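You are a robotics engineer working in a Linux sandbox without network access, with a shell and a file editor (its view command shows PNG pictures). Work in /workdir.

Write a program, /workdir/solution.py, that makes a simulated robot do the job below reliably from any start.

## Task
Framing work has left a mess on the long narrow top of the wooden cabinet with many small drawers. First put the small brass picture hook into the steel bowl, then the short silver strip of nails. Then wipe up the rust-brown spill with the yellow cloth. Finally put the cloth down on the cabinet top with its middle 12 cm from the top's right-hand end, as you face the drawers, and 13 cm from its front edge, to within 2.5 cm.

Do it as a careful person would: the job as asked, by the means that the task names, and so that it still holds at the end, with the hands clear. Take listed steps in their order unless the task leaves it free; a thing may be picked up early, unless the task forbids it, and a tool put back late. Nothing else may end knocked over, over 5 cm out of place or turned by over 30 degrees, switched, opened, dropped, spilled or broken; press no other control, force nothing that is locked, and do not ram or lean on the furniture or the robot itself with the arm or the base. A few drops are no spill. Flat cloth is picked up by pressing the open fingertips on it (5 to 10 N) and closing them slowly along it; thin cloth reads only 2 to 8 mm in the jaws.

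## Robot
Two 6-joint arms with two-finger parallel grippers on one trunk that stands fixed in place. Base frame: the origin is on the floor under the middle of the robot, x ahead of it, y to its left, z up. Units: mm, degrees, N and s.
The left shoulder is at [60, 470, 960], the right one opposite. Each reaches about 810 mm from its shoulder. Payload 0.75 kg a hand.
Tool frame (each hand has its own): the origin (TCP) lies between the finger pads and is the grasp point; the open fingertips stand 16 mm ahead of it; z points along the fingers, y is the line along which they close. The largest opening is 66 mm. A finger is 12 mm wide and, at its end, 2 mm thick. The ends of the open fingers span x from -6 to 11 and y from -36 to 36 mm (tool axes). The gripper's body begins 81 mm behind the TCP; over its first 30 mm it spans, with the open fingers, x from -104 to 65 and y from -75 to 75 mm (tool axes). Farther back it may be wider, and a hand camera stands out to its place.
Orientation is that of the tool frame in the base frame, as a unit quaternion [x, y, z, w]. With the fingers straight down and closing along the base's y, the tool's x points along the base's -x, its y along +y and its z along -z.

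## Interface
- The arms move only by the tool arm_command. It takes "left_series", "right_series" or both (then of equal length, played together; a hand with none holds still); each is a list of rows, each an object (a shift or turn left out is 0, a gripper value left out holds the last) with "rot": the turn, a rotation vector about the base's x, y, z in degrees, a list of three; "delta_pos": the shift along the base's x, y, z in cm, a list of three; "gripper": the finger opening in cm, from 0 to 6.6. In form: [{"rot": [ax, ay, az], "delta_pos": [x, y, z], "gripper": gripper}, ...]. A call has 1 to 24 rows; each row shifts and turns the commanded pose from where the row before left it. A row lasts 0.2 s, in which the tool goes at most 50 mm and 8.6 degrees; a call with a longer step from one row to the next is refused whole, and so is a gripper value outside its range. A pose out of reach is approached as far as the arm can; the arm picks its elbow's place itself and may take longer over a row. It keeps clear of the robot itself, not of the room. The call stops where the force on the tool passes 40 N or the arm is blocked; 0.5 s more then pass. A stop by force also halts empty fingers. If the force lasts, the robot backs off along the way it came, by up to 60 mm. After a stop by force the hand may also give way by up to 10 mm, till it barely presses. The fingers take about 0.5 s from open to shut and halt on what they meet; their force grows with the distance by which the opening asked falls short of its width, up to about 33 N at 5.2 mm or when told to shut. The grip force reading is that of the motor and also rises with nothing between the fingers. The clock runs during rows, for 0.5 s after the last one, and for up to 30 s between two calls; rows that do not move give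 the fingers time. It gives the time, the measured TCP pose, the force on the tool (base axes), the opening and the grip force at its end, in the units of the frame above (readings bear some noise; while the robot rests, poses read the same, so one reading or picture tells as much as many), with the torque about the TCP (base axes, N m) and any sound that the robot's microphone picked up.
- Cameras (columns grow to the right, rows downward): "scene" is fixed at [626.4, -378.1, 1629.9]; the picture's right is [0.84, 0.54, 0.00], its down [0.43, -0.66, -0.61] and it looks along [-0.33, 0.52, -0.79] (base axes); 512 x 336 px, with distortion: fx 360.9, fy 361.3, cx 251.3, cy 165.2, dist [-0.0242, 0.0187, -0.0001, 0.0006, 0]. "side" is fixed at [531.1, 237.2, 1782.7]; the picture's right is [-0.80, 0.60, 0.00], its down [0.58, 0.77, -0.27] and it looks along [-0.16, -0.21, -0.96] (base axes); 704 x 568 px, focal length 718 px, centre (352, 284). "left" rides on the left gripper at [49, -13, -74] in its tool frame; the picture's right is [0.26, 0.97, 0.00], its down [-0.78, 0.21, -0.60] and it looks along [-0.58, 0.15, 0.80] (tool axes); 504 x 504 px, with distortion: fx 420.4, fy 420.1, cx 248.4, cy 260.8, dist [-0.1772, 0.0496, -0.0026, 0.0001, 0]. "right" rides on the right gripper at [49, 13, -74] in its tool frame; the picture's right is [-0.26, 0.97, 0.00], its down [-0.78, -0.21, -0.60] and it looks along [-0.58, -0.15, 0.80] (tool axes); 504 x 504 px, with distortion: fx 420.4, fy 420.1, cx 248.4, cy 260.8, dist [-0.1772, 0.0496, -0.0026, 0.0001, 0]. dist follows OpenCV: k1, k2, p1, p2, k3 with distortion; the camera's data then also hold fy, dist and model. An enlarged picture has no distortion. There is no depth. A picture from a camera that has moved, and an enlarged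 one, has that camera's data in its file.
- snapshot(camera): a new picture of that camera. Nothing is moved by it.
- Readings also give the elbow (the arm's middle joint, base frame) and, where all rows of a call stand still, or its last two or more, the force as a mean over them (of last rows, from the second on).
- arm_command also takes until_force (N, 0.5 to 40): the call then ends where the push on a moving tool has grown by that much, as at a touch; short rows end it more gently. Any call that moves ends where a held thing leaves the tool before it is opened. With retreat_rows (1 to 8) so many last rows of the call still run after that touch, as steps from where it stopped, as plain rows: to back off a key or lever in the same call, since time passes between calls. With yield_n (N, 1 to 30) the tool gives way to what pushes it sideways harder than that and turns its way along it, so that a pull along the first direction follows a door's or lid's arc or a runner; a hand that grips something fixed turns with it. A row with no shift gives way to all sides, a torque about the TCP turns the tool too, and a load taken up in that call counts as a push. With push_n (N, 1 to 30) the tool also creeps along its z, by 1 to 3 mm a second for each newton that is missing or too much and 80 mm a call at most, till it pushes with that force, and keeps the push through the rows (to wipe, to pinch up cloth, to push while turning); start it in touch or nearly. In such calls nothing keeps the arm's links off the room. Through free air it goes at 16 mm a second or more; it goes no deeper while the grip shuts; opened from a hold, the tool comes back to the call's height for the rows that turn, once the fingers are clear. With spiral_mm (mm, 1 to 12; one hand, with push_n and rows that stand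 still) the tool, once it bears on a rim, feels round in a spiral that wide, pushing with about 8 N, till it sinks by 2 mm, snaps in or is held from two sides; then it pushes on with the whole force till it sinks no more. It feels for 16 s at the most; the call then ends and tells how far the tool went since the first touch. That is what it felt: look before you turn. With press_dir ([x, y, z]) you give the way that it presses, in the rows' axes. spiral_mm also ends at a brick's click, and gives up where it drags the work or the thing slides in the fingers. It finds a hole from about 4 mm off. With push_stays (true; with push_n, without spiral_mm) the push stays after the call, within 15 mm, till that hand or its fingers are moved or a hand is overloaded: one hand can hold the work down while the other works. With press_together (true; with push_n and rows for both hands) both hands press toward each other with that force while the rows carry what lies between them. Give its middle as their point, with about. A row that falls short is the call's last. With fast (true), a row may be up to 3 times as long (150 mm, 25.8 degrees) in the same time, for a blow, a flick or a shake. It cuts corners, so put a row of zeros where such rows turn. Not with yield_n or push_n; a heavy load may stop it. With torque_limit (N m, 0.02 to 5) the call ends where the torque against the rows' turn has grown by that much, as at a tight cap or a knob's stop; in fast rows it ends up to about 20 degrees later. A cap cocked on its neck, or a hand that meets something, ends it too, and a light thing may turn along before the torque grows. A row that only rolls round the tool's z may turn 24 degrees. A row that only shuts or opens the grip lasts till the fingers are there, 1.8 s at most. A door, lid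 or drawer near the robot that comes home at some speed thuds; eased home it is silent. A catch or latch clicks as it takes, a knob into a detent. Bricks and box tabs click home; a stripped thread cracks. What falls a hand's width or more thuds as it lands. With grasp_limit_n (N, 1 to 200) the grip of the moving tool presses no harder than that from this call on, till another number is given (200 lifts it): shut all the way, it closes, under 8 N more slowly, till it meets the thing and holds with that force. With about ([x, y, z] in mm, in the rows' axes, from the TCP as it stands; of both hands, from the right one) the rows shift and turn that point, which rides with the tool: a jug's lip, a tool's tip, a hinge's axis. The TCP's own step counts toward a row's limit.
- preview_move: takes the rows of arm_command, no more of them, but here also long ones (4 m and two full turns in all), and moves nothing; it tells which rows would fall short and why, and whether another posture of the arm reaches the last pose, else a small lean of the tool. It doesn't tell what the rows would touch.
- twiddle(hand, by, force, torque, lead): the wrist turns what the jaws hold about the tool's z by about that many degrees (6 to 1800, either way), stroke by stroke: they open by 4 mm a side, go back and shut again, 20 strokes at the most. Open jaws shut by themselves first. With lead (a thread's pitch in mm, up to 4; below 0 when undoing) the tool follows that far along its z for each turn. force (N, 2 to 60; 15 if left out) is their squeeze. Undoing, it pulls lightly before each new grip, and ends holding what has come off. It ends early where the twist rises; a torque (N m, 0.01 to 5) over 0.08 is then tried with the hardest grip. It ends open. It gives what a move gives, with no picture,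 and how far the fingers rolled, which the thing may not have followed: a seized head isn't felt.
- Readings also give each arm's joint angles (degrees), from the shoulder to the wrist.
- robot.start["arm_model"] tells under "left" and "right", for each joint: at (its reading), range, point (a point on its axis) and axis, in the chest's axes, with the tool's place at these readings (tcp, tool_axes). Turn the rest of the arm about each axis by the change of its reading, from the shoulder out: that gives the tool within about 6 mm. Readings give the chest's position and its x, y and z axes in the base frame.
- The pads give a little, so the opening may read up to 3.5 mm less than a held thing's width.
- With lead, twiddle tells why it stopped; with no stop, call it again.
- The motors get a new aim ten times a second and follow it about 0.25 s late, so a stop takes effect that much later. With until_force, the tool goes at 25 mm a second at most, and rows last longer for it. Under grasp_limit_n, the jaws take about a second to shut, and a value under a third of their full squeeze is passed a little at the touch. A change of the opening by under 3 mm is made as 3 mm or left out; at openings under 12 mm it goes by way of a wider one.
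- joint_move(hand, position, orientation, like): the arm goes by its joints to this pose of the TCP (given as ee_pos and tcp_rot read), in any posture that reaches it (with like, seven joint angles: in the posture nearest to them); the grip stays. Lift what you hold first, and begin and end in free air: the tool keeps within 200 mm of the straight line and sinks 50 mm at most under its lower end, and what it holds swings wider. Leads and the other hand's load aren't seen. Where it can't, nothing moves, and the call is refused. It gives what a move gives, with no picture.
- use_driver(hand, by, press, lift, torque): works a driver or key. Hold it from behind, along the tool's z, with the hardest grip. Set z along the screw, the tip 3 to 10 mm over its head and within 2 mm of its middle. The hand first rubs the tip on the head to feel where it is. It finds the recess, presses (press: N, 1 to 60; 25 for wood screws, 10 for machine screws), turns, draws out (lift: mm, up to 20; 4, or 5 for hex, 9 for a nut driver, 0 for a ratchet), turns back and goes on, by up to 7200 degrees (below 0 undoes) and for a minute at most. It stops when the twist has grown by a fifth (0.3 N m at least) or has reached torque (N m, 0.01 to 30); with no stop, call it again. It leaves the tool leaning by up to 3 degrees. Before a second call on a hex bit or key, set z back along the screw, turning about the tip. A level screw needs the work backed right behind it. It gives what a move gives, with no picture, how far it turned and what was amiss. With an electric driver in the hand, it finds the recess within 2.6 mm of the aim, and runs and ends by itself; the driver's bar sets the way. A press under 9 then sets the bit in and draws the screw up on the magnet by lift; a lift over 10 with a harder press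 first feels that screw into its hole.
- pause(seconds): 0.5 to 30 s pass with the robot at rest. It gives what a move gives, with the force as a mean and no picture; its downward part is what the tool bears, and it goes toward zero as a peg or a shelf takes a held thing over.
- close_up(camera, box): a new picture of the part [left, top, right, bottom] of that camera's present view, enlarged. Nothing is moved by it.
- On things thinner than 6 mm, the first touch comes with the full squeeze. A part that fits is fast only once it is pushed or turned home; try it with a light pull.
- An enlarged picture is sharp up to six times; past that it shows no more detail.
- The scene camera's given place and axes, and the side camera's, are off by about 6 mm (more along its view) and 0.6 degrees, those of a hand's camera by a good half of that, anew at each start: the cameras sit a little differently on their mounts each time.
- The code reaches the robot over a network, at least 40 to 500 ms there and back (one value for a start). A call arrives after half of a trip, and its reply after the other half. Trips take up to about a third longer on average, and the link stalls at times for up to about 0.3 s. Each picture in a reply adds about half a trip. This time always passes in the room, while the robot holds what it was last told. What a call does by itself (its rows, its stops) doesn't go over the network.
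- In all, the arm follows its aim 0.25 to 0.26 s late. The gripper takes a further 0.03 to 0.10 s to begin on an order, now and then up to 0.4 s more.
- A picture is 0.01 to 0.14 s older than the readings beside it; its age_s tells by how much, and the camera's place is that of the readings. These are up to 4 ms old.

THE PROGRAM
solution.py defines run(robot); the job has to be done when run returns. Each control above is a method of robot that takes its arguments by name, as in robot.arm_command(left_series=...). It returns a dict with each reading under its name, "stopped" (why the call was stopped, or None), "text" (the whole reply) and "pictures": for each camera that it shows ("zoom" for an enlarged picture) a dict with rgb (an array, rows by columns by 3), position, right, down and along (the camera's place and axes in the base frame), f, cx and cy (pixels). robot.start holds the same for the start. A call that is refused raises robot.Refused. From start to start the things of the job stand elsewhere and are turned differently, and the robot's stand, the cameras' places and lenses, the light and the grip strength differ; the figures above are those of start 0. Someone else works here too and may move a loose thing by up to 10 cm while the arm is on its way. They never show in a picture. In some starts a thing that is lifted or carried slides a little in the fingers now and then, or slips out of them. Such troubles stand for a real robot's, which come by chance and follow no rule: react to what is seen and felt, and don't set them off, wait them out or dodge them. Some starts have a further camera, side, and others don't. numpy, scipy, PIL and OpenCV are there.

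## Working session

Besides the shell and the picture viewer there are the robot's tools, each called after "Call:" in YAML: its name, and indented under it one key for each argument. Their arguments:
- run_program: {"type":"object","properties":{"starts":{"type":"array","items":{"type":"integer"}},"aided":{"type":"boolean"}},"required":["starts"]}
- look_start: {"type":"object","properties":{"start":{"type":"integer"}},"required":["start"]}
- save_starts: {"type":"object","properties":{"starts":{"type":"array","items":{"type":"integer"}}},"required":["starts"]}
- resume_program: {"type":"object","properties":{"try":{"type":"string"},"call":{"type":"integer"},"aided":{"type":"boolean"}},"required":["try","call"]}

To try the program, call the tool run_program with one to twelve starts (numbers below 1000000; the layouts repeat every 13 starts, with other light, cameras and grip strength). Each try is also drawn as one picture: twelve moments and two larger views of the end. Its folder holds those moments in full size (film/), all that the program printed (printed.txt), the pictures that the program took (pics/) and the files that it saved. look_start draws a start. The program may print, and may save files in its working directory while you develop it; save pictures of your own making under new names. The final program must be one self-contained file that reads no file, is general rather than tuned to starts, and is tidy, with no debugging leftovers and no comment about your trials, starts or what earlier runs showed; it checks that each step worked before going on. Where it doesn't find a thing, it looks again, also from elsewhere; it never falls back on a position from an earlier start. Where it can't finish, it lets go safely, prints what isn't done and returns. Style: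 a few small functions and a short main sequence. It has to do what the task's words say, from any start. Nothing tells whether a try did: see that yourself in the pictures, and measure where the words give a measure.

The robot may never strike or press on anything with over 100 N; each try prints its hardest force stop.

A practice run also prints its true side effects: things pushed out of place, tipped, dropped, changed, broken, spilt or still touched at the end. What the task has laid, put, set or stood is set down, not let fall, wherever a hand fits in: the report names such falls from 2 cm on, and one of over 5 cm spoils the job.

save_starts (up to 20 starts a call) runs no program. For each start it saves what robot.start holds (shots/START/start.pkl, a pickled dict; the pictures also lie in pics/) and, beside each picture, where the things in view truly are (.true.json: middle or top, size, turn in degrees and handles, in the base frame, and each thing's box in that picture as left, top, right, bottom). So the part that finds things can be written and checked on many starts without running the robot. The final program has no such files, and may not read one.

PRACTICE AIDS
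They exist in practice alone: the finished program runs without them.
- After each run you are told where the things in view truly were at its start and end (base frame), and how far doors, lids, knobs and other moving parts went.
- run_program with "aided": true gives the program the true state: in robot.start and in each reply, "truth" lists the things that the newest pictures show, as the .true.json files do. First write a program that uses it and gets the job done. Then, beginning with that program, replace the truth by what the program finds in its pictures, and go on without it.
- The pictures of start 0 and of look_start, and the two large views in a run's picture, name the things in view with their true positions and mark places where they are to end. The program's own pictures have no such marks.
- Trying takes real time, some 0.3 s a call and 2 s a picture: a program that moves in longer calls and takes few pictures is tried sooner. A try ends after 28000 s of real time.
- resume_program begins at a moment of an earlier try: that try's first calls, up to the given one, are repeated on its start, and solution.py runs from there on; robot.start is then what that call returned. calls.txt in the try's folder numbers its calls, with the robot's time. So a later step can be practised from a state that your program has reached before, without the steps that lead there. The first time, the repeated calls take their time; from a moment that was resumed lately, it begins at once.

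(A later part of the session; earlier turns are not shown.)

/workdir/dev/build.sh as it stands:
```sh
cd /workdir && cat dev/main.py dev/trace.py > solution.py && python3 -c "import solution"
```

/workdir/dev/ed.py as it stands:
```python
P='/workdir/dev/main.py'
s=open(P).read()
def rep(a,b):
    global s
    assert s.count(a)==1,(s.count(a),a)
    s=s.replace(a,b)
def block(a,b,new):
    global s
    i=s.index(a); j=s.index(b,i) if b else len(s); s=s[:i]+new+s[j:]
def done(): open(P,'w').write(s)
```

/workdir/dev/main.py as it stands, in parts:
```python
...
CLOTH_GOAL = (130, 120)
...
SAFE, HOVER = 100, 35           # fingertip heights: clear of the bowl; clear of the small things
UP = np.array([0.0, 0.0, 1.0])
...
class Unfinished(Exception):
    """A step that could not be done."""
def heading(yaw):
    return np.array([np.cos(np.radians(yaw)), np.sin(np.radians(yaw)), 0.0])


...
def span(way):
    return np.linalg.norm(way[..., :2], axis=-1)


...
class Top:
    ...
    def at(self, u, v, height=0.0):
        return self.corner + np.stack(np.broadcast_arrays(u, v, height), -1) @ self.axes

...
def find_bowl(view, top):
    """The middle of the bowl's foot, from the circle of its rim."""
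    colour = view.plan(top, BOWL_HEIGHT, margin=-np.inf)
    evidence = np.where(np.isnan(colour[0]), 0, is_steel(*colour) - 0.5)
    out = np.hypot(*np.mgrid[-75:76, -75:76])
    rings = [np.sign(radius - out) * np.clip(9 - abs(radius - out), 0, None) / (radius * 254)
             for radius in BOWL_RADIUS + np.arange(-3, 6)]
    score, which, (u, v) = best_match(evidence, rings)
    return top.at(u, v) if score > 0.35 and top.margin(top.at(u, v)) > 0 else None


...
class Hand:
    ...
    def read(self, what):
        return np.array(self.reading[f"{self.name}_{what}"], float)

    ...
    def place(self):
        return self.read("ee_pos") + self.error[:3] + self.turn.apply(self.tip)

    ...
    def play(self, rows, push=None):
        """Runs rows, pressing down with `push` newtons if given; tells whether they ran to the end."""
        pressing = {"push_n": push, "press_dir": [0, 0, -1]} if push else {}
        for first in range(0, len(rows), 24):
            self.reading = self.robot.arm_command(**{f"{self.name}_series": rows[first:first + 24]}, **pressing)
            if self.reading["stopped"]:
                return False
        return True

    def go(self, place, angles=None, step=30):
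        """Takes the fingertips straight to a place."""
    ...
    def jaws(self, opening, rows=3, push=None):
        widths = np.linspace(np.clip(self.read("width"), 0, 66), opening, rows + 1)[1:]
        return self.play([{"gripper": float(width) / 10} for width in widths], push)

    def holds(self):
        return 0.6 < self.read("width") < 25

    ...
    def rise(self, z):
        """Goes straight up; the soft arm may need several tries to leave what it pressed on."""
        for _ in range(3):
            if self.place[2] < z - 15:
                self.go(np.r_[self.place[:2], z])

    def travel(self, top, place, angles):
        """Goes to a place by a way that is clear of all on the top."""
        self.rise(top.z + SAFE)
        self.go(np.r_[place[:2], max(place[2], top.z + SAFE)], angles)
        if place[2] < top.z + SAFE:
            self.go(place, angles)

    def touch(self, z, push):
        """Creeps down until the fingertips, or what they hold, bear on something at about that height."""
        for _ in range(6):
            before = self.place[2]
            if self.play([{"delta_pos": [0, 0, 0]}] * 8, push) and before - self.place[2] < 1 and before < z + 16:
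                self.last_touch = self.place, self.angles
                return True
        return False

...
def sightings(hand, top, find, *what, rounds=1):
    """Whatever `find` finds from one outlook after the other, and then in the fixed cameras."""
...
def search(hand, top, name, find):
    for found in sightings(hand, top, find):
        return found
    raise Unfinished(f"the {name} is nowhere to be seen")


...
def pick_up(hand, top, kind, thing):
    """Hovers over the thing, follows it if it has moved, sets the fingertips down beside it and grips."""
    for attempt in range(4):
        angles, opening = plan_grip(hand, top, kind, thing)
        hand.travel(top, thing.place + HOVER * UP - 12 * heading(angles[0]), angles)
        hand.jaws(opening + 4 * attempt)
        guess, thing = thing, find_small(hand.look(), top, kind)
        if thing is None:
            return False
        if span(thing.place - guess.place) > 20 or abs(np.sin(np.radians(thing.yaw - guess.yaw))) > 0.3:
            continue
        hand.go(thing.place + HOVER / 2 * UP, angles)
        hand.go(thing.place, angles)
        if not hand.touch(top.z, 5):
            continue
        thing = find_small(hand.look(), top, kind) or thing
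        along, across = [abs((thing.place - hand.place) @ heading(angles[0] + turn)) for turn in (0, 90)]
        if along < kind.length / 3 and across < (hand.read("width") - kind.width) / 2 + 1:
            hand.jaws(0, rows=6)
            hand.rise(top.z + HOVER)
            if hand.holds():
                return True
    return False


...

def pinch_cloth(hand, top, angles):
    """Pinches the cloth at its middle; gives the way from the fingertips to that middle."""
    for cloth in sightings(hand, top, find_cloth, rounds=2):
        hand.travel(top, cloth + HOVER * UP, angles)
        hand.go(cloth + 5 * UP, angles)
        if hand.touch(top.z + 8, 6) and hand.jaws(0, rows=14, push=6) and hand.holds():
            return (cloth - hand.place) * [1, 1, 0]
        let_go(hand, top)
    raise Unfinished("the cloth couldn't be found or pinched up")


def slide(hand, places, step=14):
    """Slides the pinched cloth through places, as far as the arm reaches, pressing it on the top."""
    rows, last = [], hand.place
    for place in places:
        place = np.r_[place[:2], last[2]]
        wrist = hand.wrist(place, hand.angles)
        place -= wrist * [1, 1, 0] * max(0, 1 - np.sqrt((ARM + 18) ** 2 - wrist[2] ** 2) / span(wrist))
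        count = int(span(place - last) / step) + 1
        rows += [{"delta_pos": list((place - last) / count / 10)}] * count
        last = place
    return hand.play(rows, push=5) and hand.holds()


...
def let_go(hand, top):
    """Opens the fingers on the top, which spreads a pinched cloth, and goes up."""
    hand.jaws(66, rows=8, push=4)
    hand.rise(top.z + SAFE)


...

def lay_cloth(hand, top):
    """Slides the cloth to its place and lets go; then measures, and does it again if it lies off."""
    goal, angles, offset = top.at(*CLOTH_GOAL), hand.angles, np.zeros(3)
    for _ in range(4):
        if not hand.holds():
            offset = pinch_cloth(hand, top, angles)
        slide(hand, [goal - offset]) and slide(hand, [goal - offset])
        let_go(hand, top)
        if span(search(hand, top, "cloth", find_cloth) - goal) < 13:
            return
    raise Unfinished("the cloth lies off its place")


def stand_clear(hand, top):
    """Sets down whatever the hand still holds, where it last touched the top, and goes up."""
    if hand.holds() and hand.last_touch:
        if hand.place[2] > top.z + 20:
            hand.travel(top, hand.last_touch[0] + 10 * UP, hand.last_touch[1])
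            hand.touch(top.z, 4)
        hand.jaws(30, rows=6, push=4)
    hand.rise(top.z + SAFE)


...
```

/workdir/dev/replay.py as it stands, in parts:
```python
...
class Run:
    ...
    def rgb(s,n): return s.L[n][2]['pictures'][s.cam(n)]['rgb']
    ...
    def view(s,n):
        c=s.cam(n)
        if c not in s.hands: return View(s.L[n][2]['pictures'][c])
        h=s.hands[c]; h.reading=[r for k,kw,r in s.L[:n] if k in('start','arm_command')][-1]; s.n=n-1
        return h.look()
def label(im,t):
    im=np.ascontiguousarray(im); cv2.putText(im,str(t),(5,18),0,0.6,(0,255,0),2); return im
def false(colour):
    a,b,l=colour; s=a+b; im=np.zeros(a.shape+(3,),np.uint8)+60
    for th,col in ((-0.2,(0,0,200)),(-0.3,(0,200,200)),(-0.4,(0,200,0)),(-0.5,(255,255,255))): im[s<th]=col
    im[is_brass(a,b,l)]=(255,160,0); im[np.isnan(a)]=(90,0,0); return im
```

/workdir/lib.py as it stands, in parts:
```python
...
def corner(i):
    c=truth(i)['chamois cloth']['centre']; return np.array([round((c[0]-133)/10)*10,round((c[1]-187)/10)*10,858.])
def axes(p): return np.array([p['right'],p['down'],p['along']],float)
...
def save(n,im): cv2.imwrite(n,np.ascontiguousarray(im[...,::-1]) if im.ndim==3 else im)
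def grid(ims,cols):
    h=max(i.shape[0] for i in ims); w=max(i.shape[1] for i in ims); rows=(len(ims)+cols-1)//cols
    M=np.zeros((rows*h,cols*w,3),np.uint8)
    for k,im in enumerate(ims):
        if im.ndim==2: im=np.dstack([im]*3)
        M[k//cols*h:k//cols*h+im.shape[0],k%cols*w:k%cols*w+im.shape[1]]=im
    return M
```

View /workdir/v/a.png

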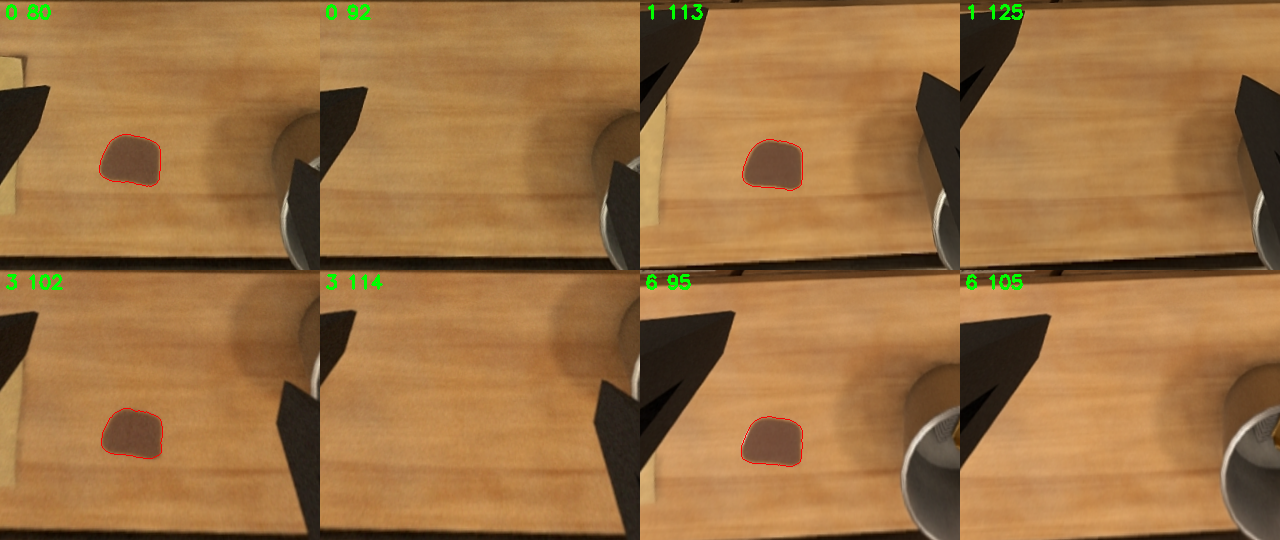

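```bash
cd /workdir && sed -n '/put_in_bowl (left, pict/,/put_in_bowl (left, strip/p' runs/010_start3/out.txt | sed "s/\['stops so.*//; s/\[('pictu.*('nail/nail/; s/, ('cham.*//" | cut -c1-175 | head -40; cat > dev/t9.py <<'E'
exec(open('dev/replay.py').read())
import sys
ims=[]
for a in sys.argv[1:]:
    d,ns=a.split(':'); R=Run(d)
    for n in map(int,ns.split(',')):
        v=R.view(n); ims+=[label(cv2.resize(R.rgb(n),(380,380),interpolation=cv2.INTER_AREA),f'{d[9:]} {n}'),cv2.resize(false(np.moveaxis(v.colour,-1,0)),(380,380),interpolation=cv2.INTER_AREA)]
save('v/a.png',grid(ims,min(4,len(ims))))
E
python3 dev/t9.py 010_start3:28,32,42,58
```

```text
put_in_bowl (left, pictu) => None [10.5s]
  #75 t108.5 l n9 d [-142.7 -173.4  119.4] g None p None -> [ 319.8  111.4 1099.5] [-15.1   9.2   0.5] F [-10  16 -12] w 65.9  
  #76 snapshot {'camera': 'left'} nail ', [481.0, 12.0, 863.0], -57.0, 0)
0.89 find_small (View, strip) => ([481.6  13.8 853. ], 119.91) [1.0s]
plan_grip (left, strip, ([481.6  13.8 853. ], 119.91)) => ([-62.3  20.    4. ], 28.02) [0.0s]
  #77 t112.4 l n8 d [ 158.7  -84.2 -147.4] g None p None -> [471.9  26.9 949.6] [-61.8  19.2   3. ] F [-18  17  -5] w 65.9  
  #78 t113.8 l n3 d [  3.8  -2.4 -61.6] g None p None -> [479.2  21.9 895.3] [-62.2  20.8   4.2] F [ 6 -4  6] w 65.9  
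  #79 t115.2 l n3 d [0 0 0] g 2.802342754943049 p None -> [479.4  22.4 893.8] [-62.4  20.8   4.3] F [ 6 -5  6] w 27.7  
  #80 snapshot {'camera': 'left'} nail ', [481.0, 12.0, 863.0], -57.0, 0)
0.88 find_small (View, strip) => ([485.6   4.8 853. ], 124.91) [0.9s]
  #81 t117.6 l n1 d [  6.3 -17.7 -23.2] g None p None -> [484.6   8.2 868.1] [-62.7  20.    4.1] F [-20  22   0] w 27.7  
  #82 t119.1 l n1 d [  0.9  -3.3 -15.1] g None p None -> [487.9   4.3 868. ] [-62.4  20.9   4.2] F [ 13 -13   4] w 27.7 stopped in row 1 (left hand): the force on the tool pas
  #83 t121.5 l n8 d [0 0 0] g None p 5 -> [489.2   3.6 868.1] [-62.6  21.5   4.5] F [ 13 -13  11] w 27.7  
  #84 snapshot {'camera': 'left'} nail ', [481.0, 12.0, 863.0], -57.0, 0)
0.88 find_small (View, strip) => ([487.6   3.8 853. ], 124.91) [1.1s]
  #85 t130.7 l n6 d [0 0 0] g 0.0 p None -> [487.8   2.8 867.6] [-62.6  21.6   4.4] F [-8  8  1] w 10.8  
  #86 t131.7 l n1 d [ 0.   0.  20.4] g None p None -> [485.3   5.7 872.7] [-62.6  20.1   4.1] F [-13  12  -5] w 10.8  
  #87 t132.6 l n1 d [ 0.   0.  15.3] g None p None -> [485.    6.  882.3] [-62.5  19.5   3.9] F [-9  9 -6] w 10.8  
pick_up (left, strip, ([481.6  13.8 853. ], 119.91)) => True [2.2s]
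plan_bowl_angles (left) => [-25.1  12.    0. ] [0.0s]
  #88 t134.2 l n3 d [ 0.   0.  70.6] g None p None -> [488.4   3.  968.5] [-62.8  20.8   4.3] F [-23  25  -9] w 10.8  
  #89 t137.0 l n10 d [-36.1 280.4  -4.8] g None p None -> [455.7 282.9 960.4] [-25.2  11.6   0.6] F [16 -7  3] w 10.8  
  #90 snapshot {'camera': 'left'} nail ', [444.0, 292.0, 960.0], -26.0, 12)
0.57 find_bowl (View) => [480.  274.9 853. ] [0.2s]
look_into_bowl (left) => View [0.3s]
plan_bowl_angles (left) => [-24.9  11.6   0. ] [0.0s]
  #91 t138.9 l n2 d [ 24.4 -18.9  -7.5] g None p None -> [477.2 268.6 962.1] [-24.4  12.8   0.2] F [-15   7  -6] w 10.8  
  #92 t140.1 l n2 d [  3.2  -4.8 -39. ] g None p None -> [483.2 261.4 929.1] [-24.7  12.3  -0.2] F [3 0 6] w 10.8  
  #93 t141.9 l n5 d [ -3.    2.3 -62.1] g None p None -> [481.5 262.5 873.5] [-25.2  12.2  -0.1] F [ 4 -2 15] w 10.8  
  #94 t144.3 l n8 d [0 0 0] g None p 4 -> [482.3 262.3 873.3] [-25.2  12.3  -0. ] F [ 4 -2 11] w 10.8  
  #95 t145.7 l n3 d [0 0 0] g 2.1 p None -> [481.6 263.6 870.8] [-25.2  12.1  -0.1] F [-1  0  6] w 20.5  
set_in_bowl (left, strip) => True [0.3s]
plan_bowl_angles (left) => [-24.9  12.    0. ] [0.0s]
  #96 t147.0 l n3 d [ 0.   0.  82.2] g None p None -> [476.1 265.3 929.5] [-25.3   8.7  -0.3] F [-2  1 -8] w 20.9  
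  #97 t148.0 l n1 d [ 0.   0.  23.5] g None p None -> [477.4 264.6 951.6] [-25.2   8.7  -0.3] F [-1  1 -9] w 20.9  
  #98 t149.2 l n2 d [-20.9  21.1  11.2] g None p None -> [460.9 282.  971.5] [-24.8  12.8  -0. ] F [16 -7  3] w 20.9  
  #99 snapshot {'camera': 'left'} nail ', [466.0, 271.0, 869.0], -28.0, 0)
0.51 find_bowl (View) => [477.  276.9 853. ] [0.2s]
look_into_bowl (left) => View [0.3s]
0.81 lies_in_bowl (View, strip) => True [0.8s]
```

View /workdir/v/a.png

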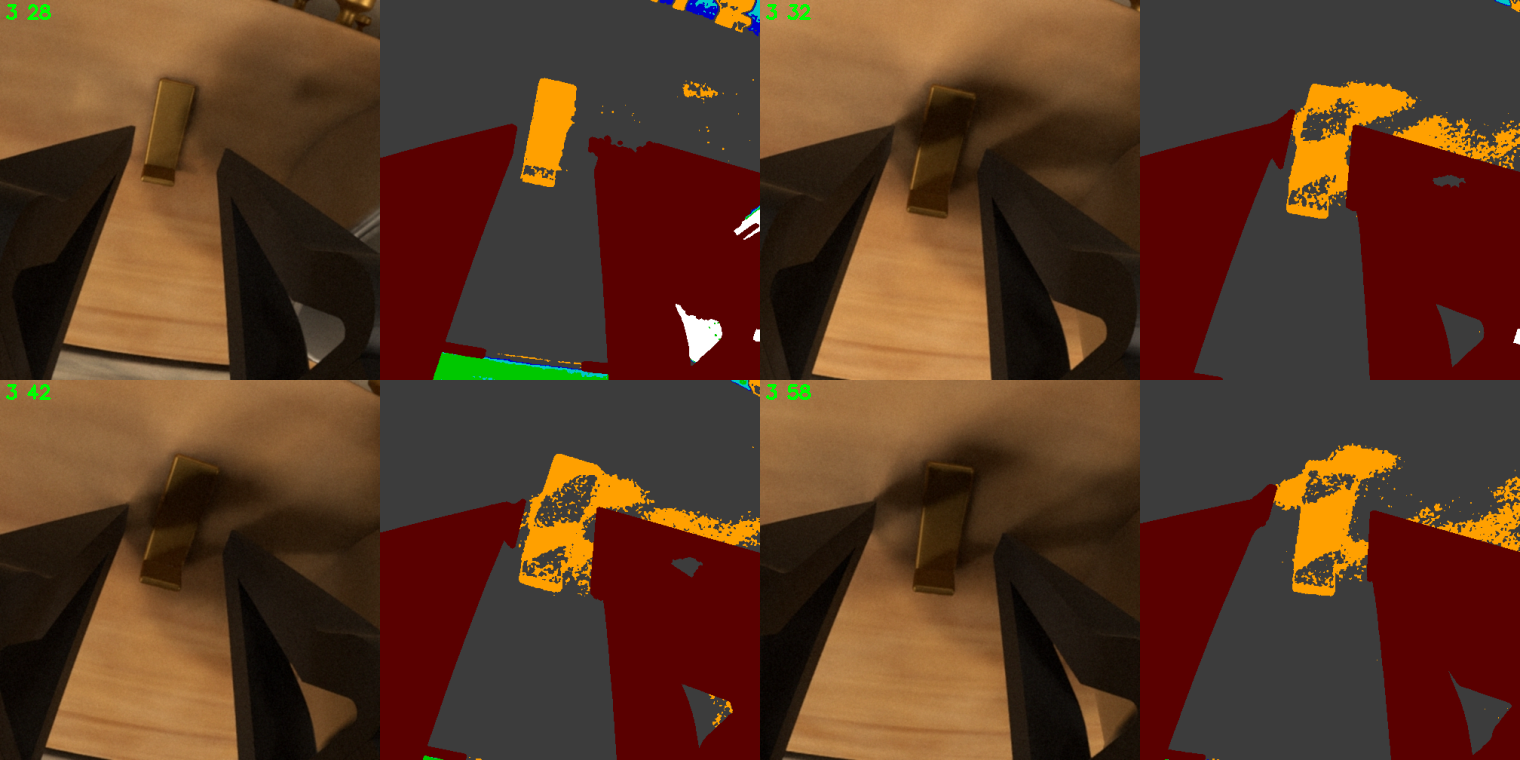

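```bash
cd /workdir && python3 - <<'E'
exec(open('/workdir/dev/ed.py').read())
block('''        hand.go(thing.place, angles)
        if not hand.touch''','''    return False


def plan_bowl''','''        hand.go(thing.place + 4 * UP, angles)
        if hand.touch(top.z, 5):
            hand.jaws(0, rows=6)
            hand.rise(top.z + HOVER)
            if hand.holds():
                return True
''')
rep('before < z + 16','before < z + 30')
rep('np.arange(-3, 6)','np.arange(-4, 8)')
rep('''        self.go(np.r_[place[:2], max(place[2], top.z + SAFE)], angles)
        if place[2]''','''        above = np.r_[place[:2], max(place[2], top.z + SAFE)]
        if not any(self.go(above, angles) for _ in range(3)):
            raise Unfinished(f"the {self.name} arm is blocked")
        if place[2]''')
block('def pinch_cloth','def slide','''def pinch_cloth(hand, top, angles):
    """Presses the open fingertips on the cloth's middle and closes them slowly along it."""
    for cloth in sightings(hand, top, find_cloth, rounds=2):
        hand.travel(top, cloth + HOVER * UP, angles)
        hand.go(cloth + 10 * UP, angles)
        if hand.touch(top.z, 6) and hand.jaws(0, rows=14, push=6) and hand.holds():
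            return
        let_go(hand, top)
    raise Unfinished("the cloth couldn't be found or pinched up")


''')
block('def lay_cloth','def stand_clear','''def lay_cloth(hand, top):
    """Draws the cloth to its place and lets go; then measures, and does it again if it lies off."""
    goal, angles = top.at(*CLOTH_GOAL), hand.angles
    aim = goal + 8 * heading(angles[0])     # slanted fingers pinch a little behind their point
    for _ in range(4):
        if not hand.holds():
            pinch_cloth(hand, top, angles)
            slide(hand, [aim + 70 * top.axes[1]])
        for _ in range(2):
            slide(hand, [aim])
        let_go(hand, top)
        if span(search(hand, top, "cloth", find_cloth) - goal) < 15:
            return
    raise Unfinished("the cloth lies off its place")


''')
done()
E
sh dev/build.sh
cat > dev/sm.py <<'E'
import sys,re,glob,pickle,numpy as np
sys.path.insert(0,'/workdir')
from lib import corner
np.set_printoptions(precision=0,suppress=True,linewidth=220)
for d in sorted(glob.glob(f'/workdir/runs/{sys.argv[1]}_start*'),key=lambda d:int(d.split('start')[1])):
    i=int(d.split('start')[1]); txt=open(d+'/out.txt').read(); c=corner(i%13)
    m=re.search(r'Top\(\[(.*?)\] (\S+) (\S+)\)',txt); T=np.array(m.group(1).split(),float)
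    sc=lambda pat:' '.join(a[1:]+('x' if b in('None','False') else '') for a,b in re.findall(r'^(\S+) '+pat+r'.*? => (\w*)',txt,re.M))
    print(f'{i}({i%13}) top{T-c} {m.group(2)} {m.group(3)} stops {txt.count("stopped")} |B',sc('find_bowl'),'|H',sc(r'find_small \(View, pic'),'|N',sc(r'find_small \(View, str'),'|in',sc('lies_in'),'|pinch',txt.count('pinch_cloth'),'wipes',txt.count('plan_strokes'),'cloth',np.array(re.findall(r'find_cloth \(View\) => \[(.*?)\]',txt)[-1].split(),float)[:2]-T[:2]-(130,120) if 'lay_cloth' in txt else '-')
    L=pickle.load(open(d+'/log.pkl','rb')); seen={}; ev=[]
    for n,(k,kw,r) in enumerate(L):
        for t in r.get('truth') or []:
            nm=t['name']
            if nm[:4] in('pict','nail','weig','cham','dipp') and 'leg' not in nm:
                p=np.array(t['centre'])
                if nm in seen and np.linalg.norm(p-seen[nm])>(12 if nm[:4]!='cham' else 40) and p[2]<900: ev.append(f'#{n} {nm[:4]} {(p-seen[nm])[:2]}')
                if p[2]<900: seen[nm]=p
    if ev: print('     ',' '.join(ev))
E
python3 dev/sm.py 010
```

```text
0(0) top[2. 1. 2.] 0.4 256.9 stops 0 |B .38 .54 .52 .55 .52 |H .86 .84 .86 |N .81 .71 .69 |in .82 .65 |pinch 3 wipes 1 cloth [-4.  1.]
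      #35 pict [-3.  4.] #42 pict [144. 155.] #63 nail [-1.  1.] #70 nail [ 73. 145.] #89 cham [ -4. 224.] #90 cham [ 10. -55.] #91 cham [ -12. -237.]
1(1) top[6. 4. 6.] 0.8 256.0 stops 0 |B .15x .45 .37 .33x .26x .26x .41 .43 .41 .33x .28x .27x .44 .45 |H .80 .04x .00x .86 .66 .45 |N .83 .56 .51 |in .68 .58 |pinch 3 wipes 1 cloth [  0. -11.]
      #30 pict [ 30. -61.] #49 pict [-2.  7.] #56 pict [ 89. 223.] #88 nail [-5.  3.] #95 nail [160. 206.] #96 nail [2. 0.] #122 cham [ -3. 212.] #123 cham [ 30. -56.] #124 cham [ -35. -214.]
3(3) top[-2. -2. -5.] -0.1 262.5 stops 2 |B .42 .58 .55 .57 .51 |H .87 .84 .51 .90 .45 .83 .85 .57 |N .89 .88 .88 |in .86 .81 |pinch 3 wipes 1 cloth [-7.  2.]
      #67 pict [ 16. 119.] #93 nail [-11. 253.] #111 cham [ -1. 202.] #112 cham [ 37. -59.] #113 cham [ -49. -199.]
6(6) top[-1.  0.  0.] 0.3 255.7 stops 0 |B .28x .64 .53 .47 .53 .51 |H .84 .33x .90 .84 .67 |N .00x .00x .38x .90 .84 .76 |in .81 .81 |pinch 2 wipes 1 cloth [  3. -10.]
      #29 pict [21. 42.] #30 pict [14. 27.] #47 pict [0. 0.] #53 pict [ 99. -43.] #54 pict [ 1. -1.] #80 nail [1. 0.] #86 nail [ 94. 267.] #88 nail [-6. -2.] #102 cham [  6. 235.] #103 cham [  5. -51.] #104 cham [ -20. -242.]
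```

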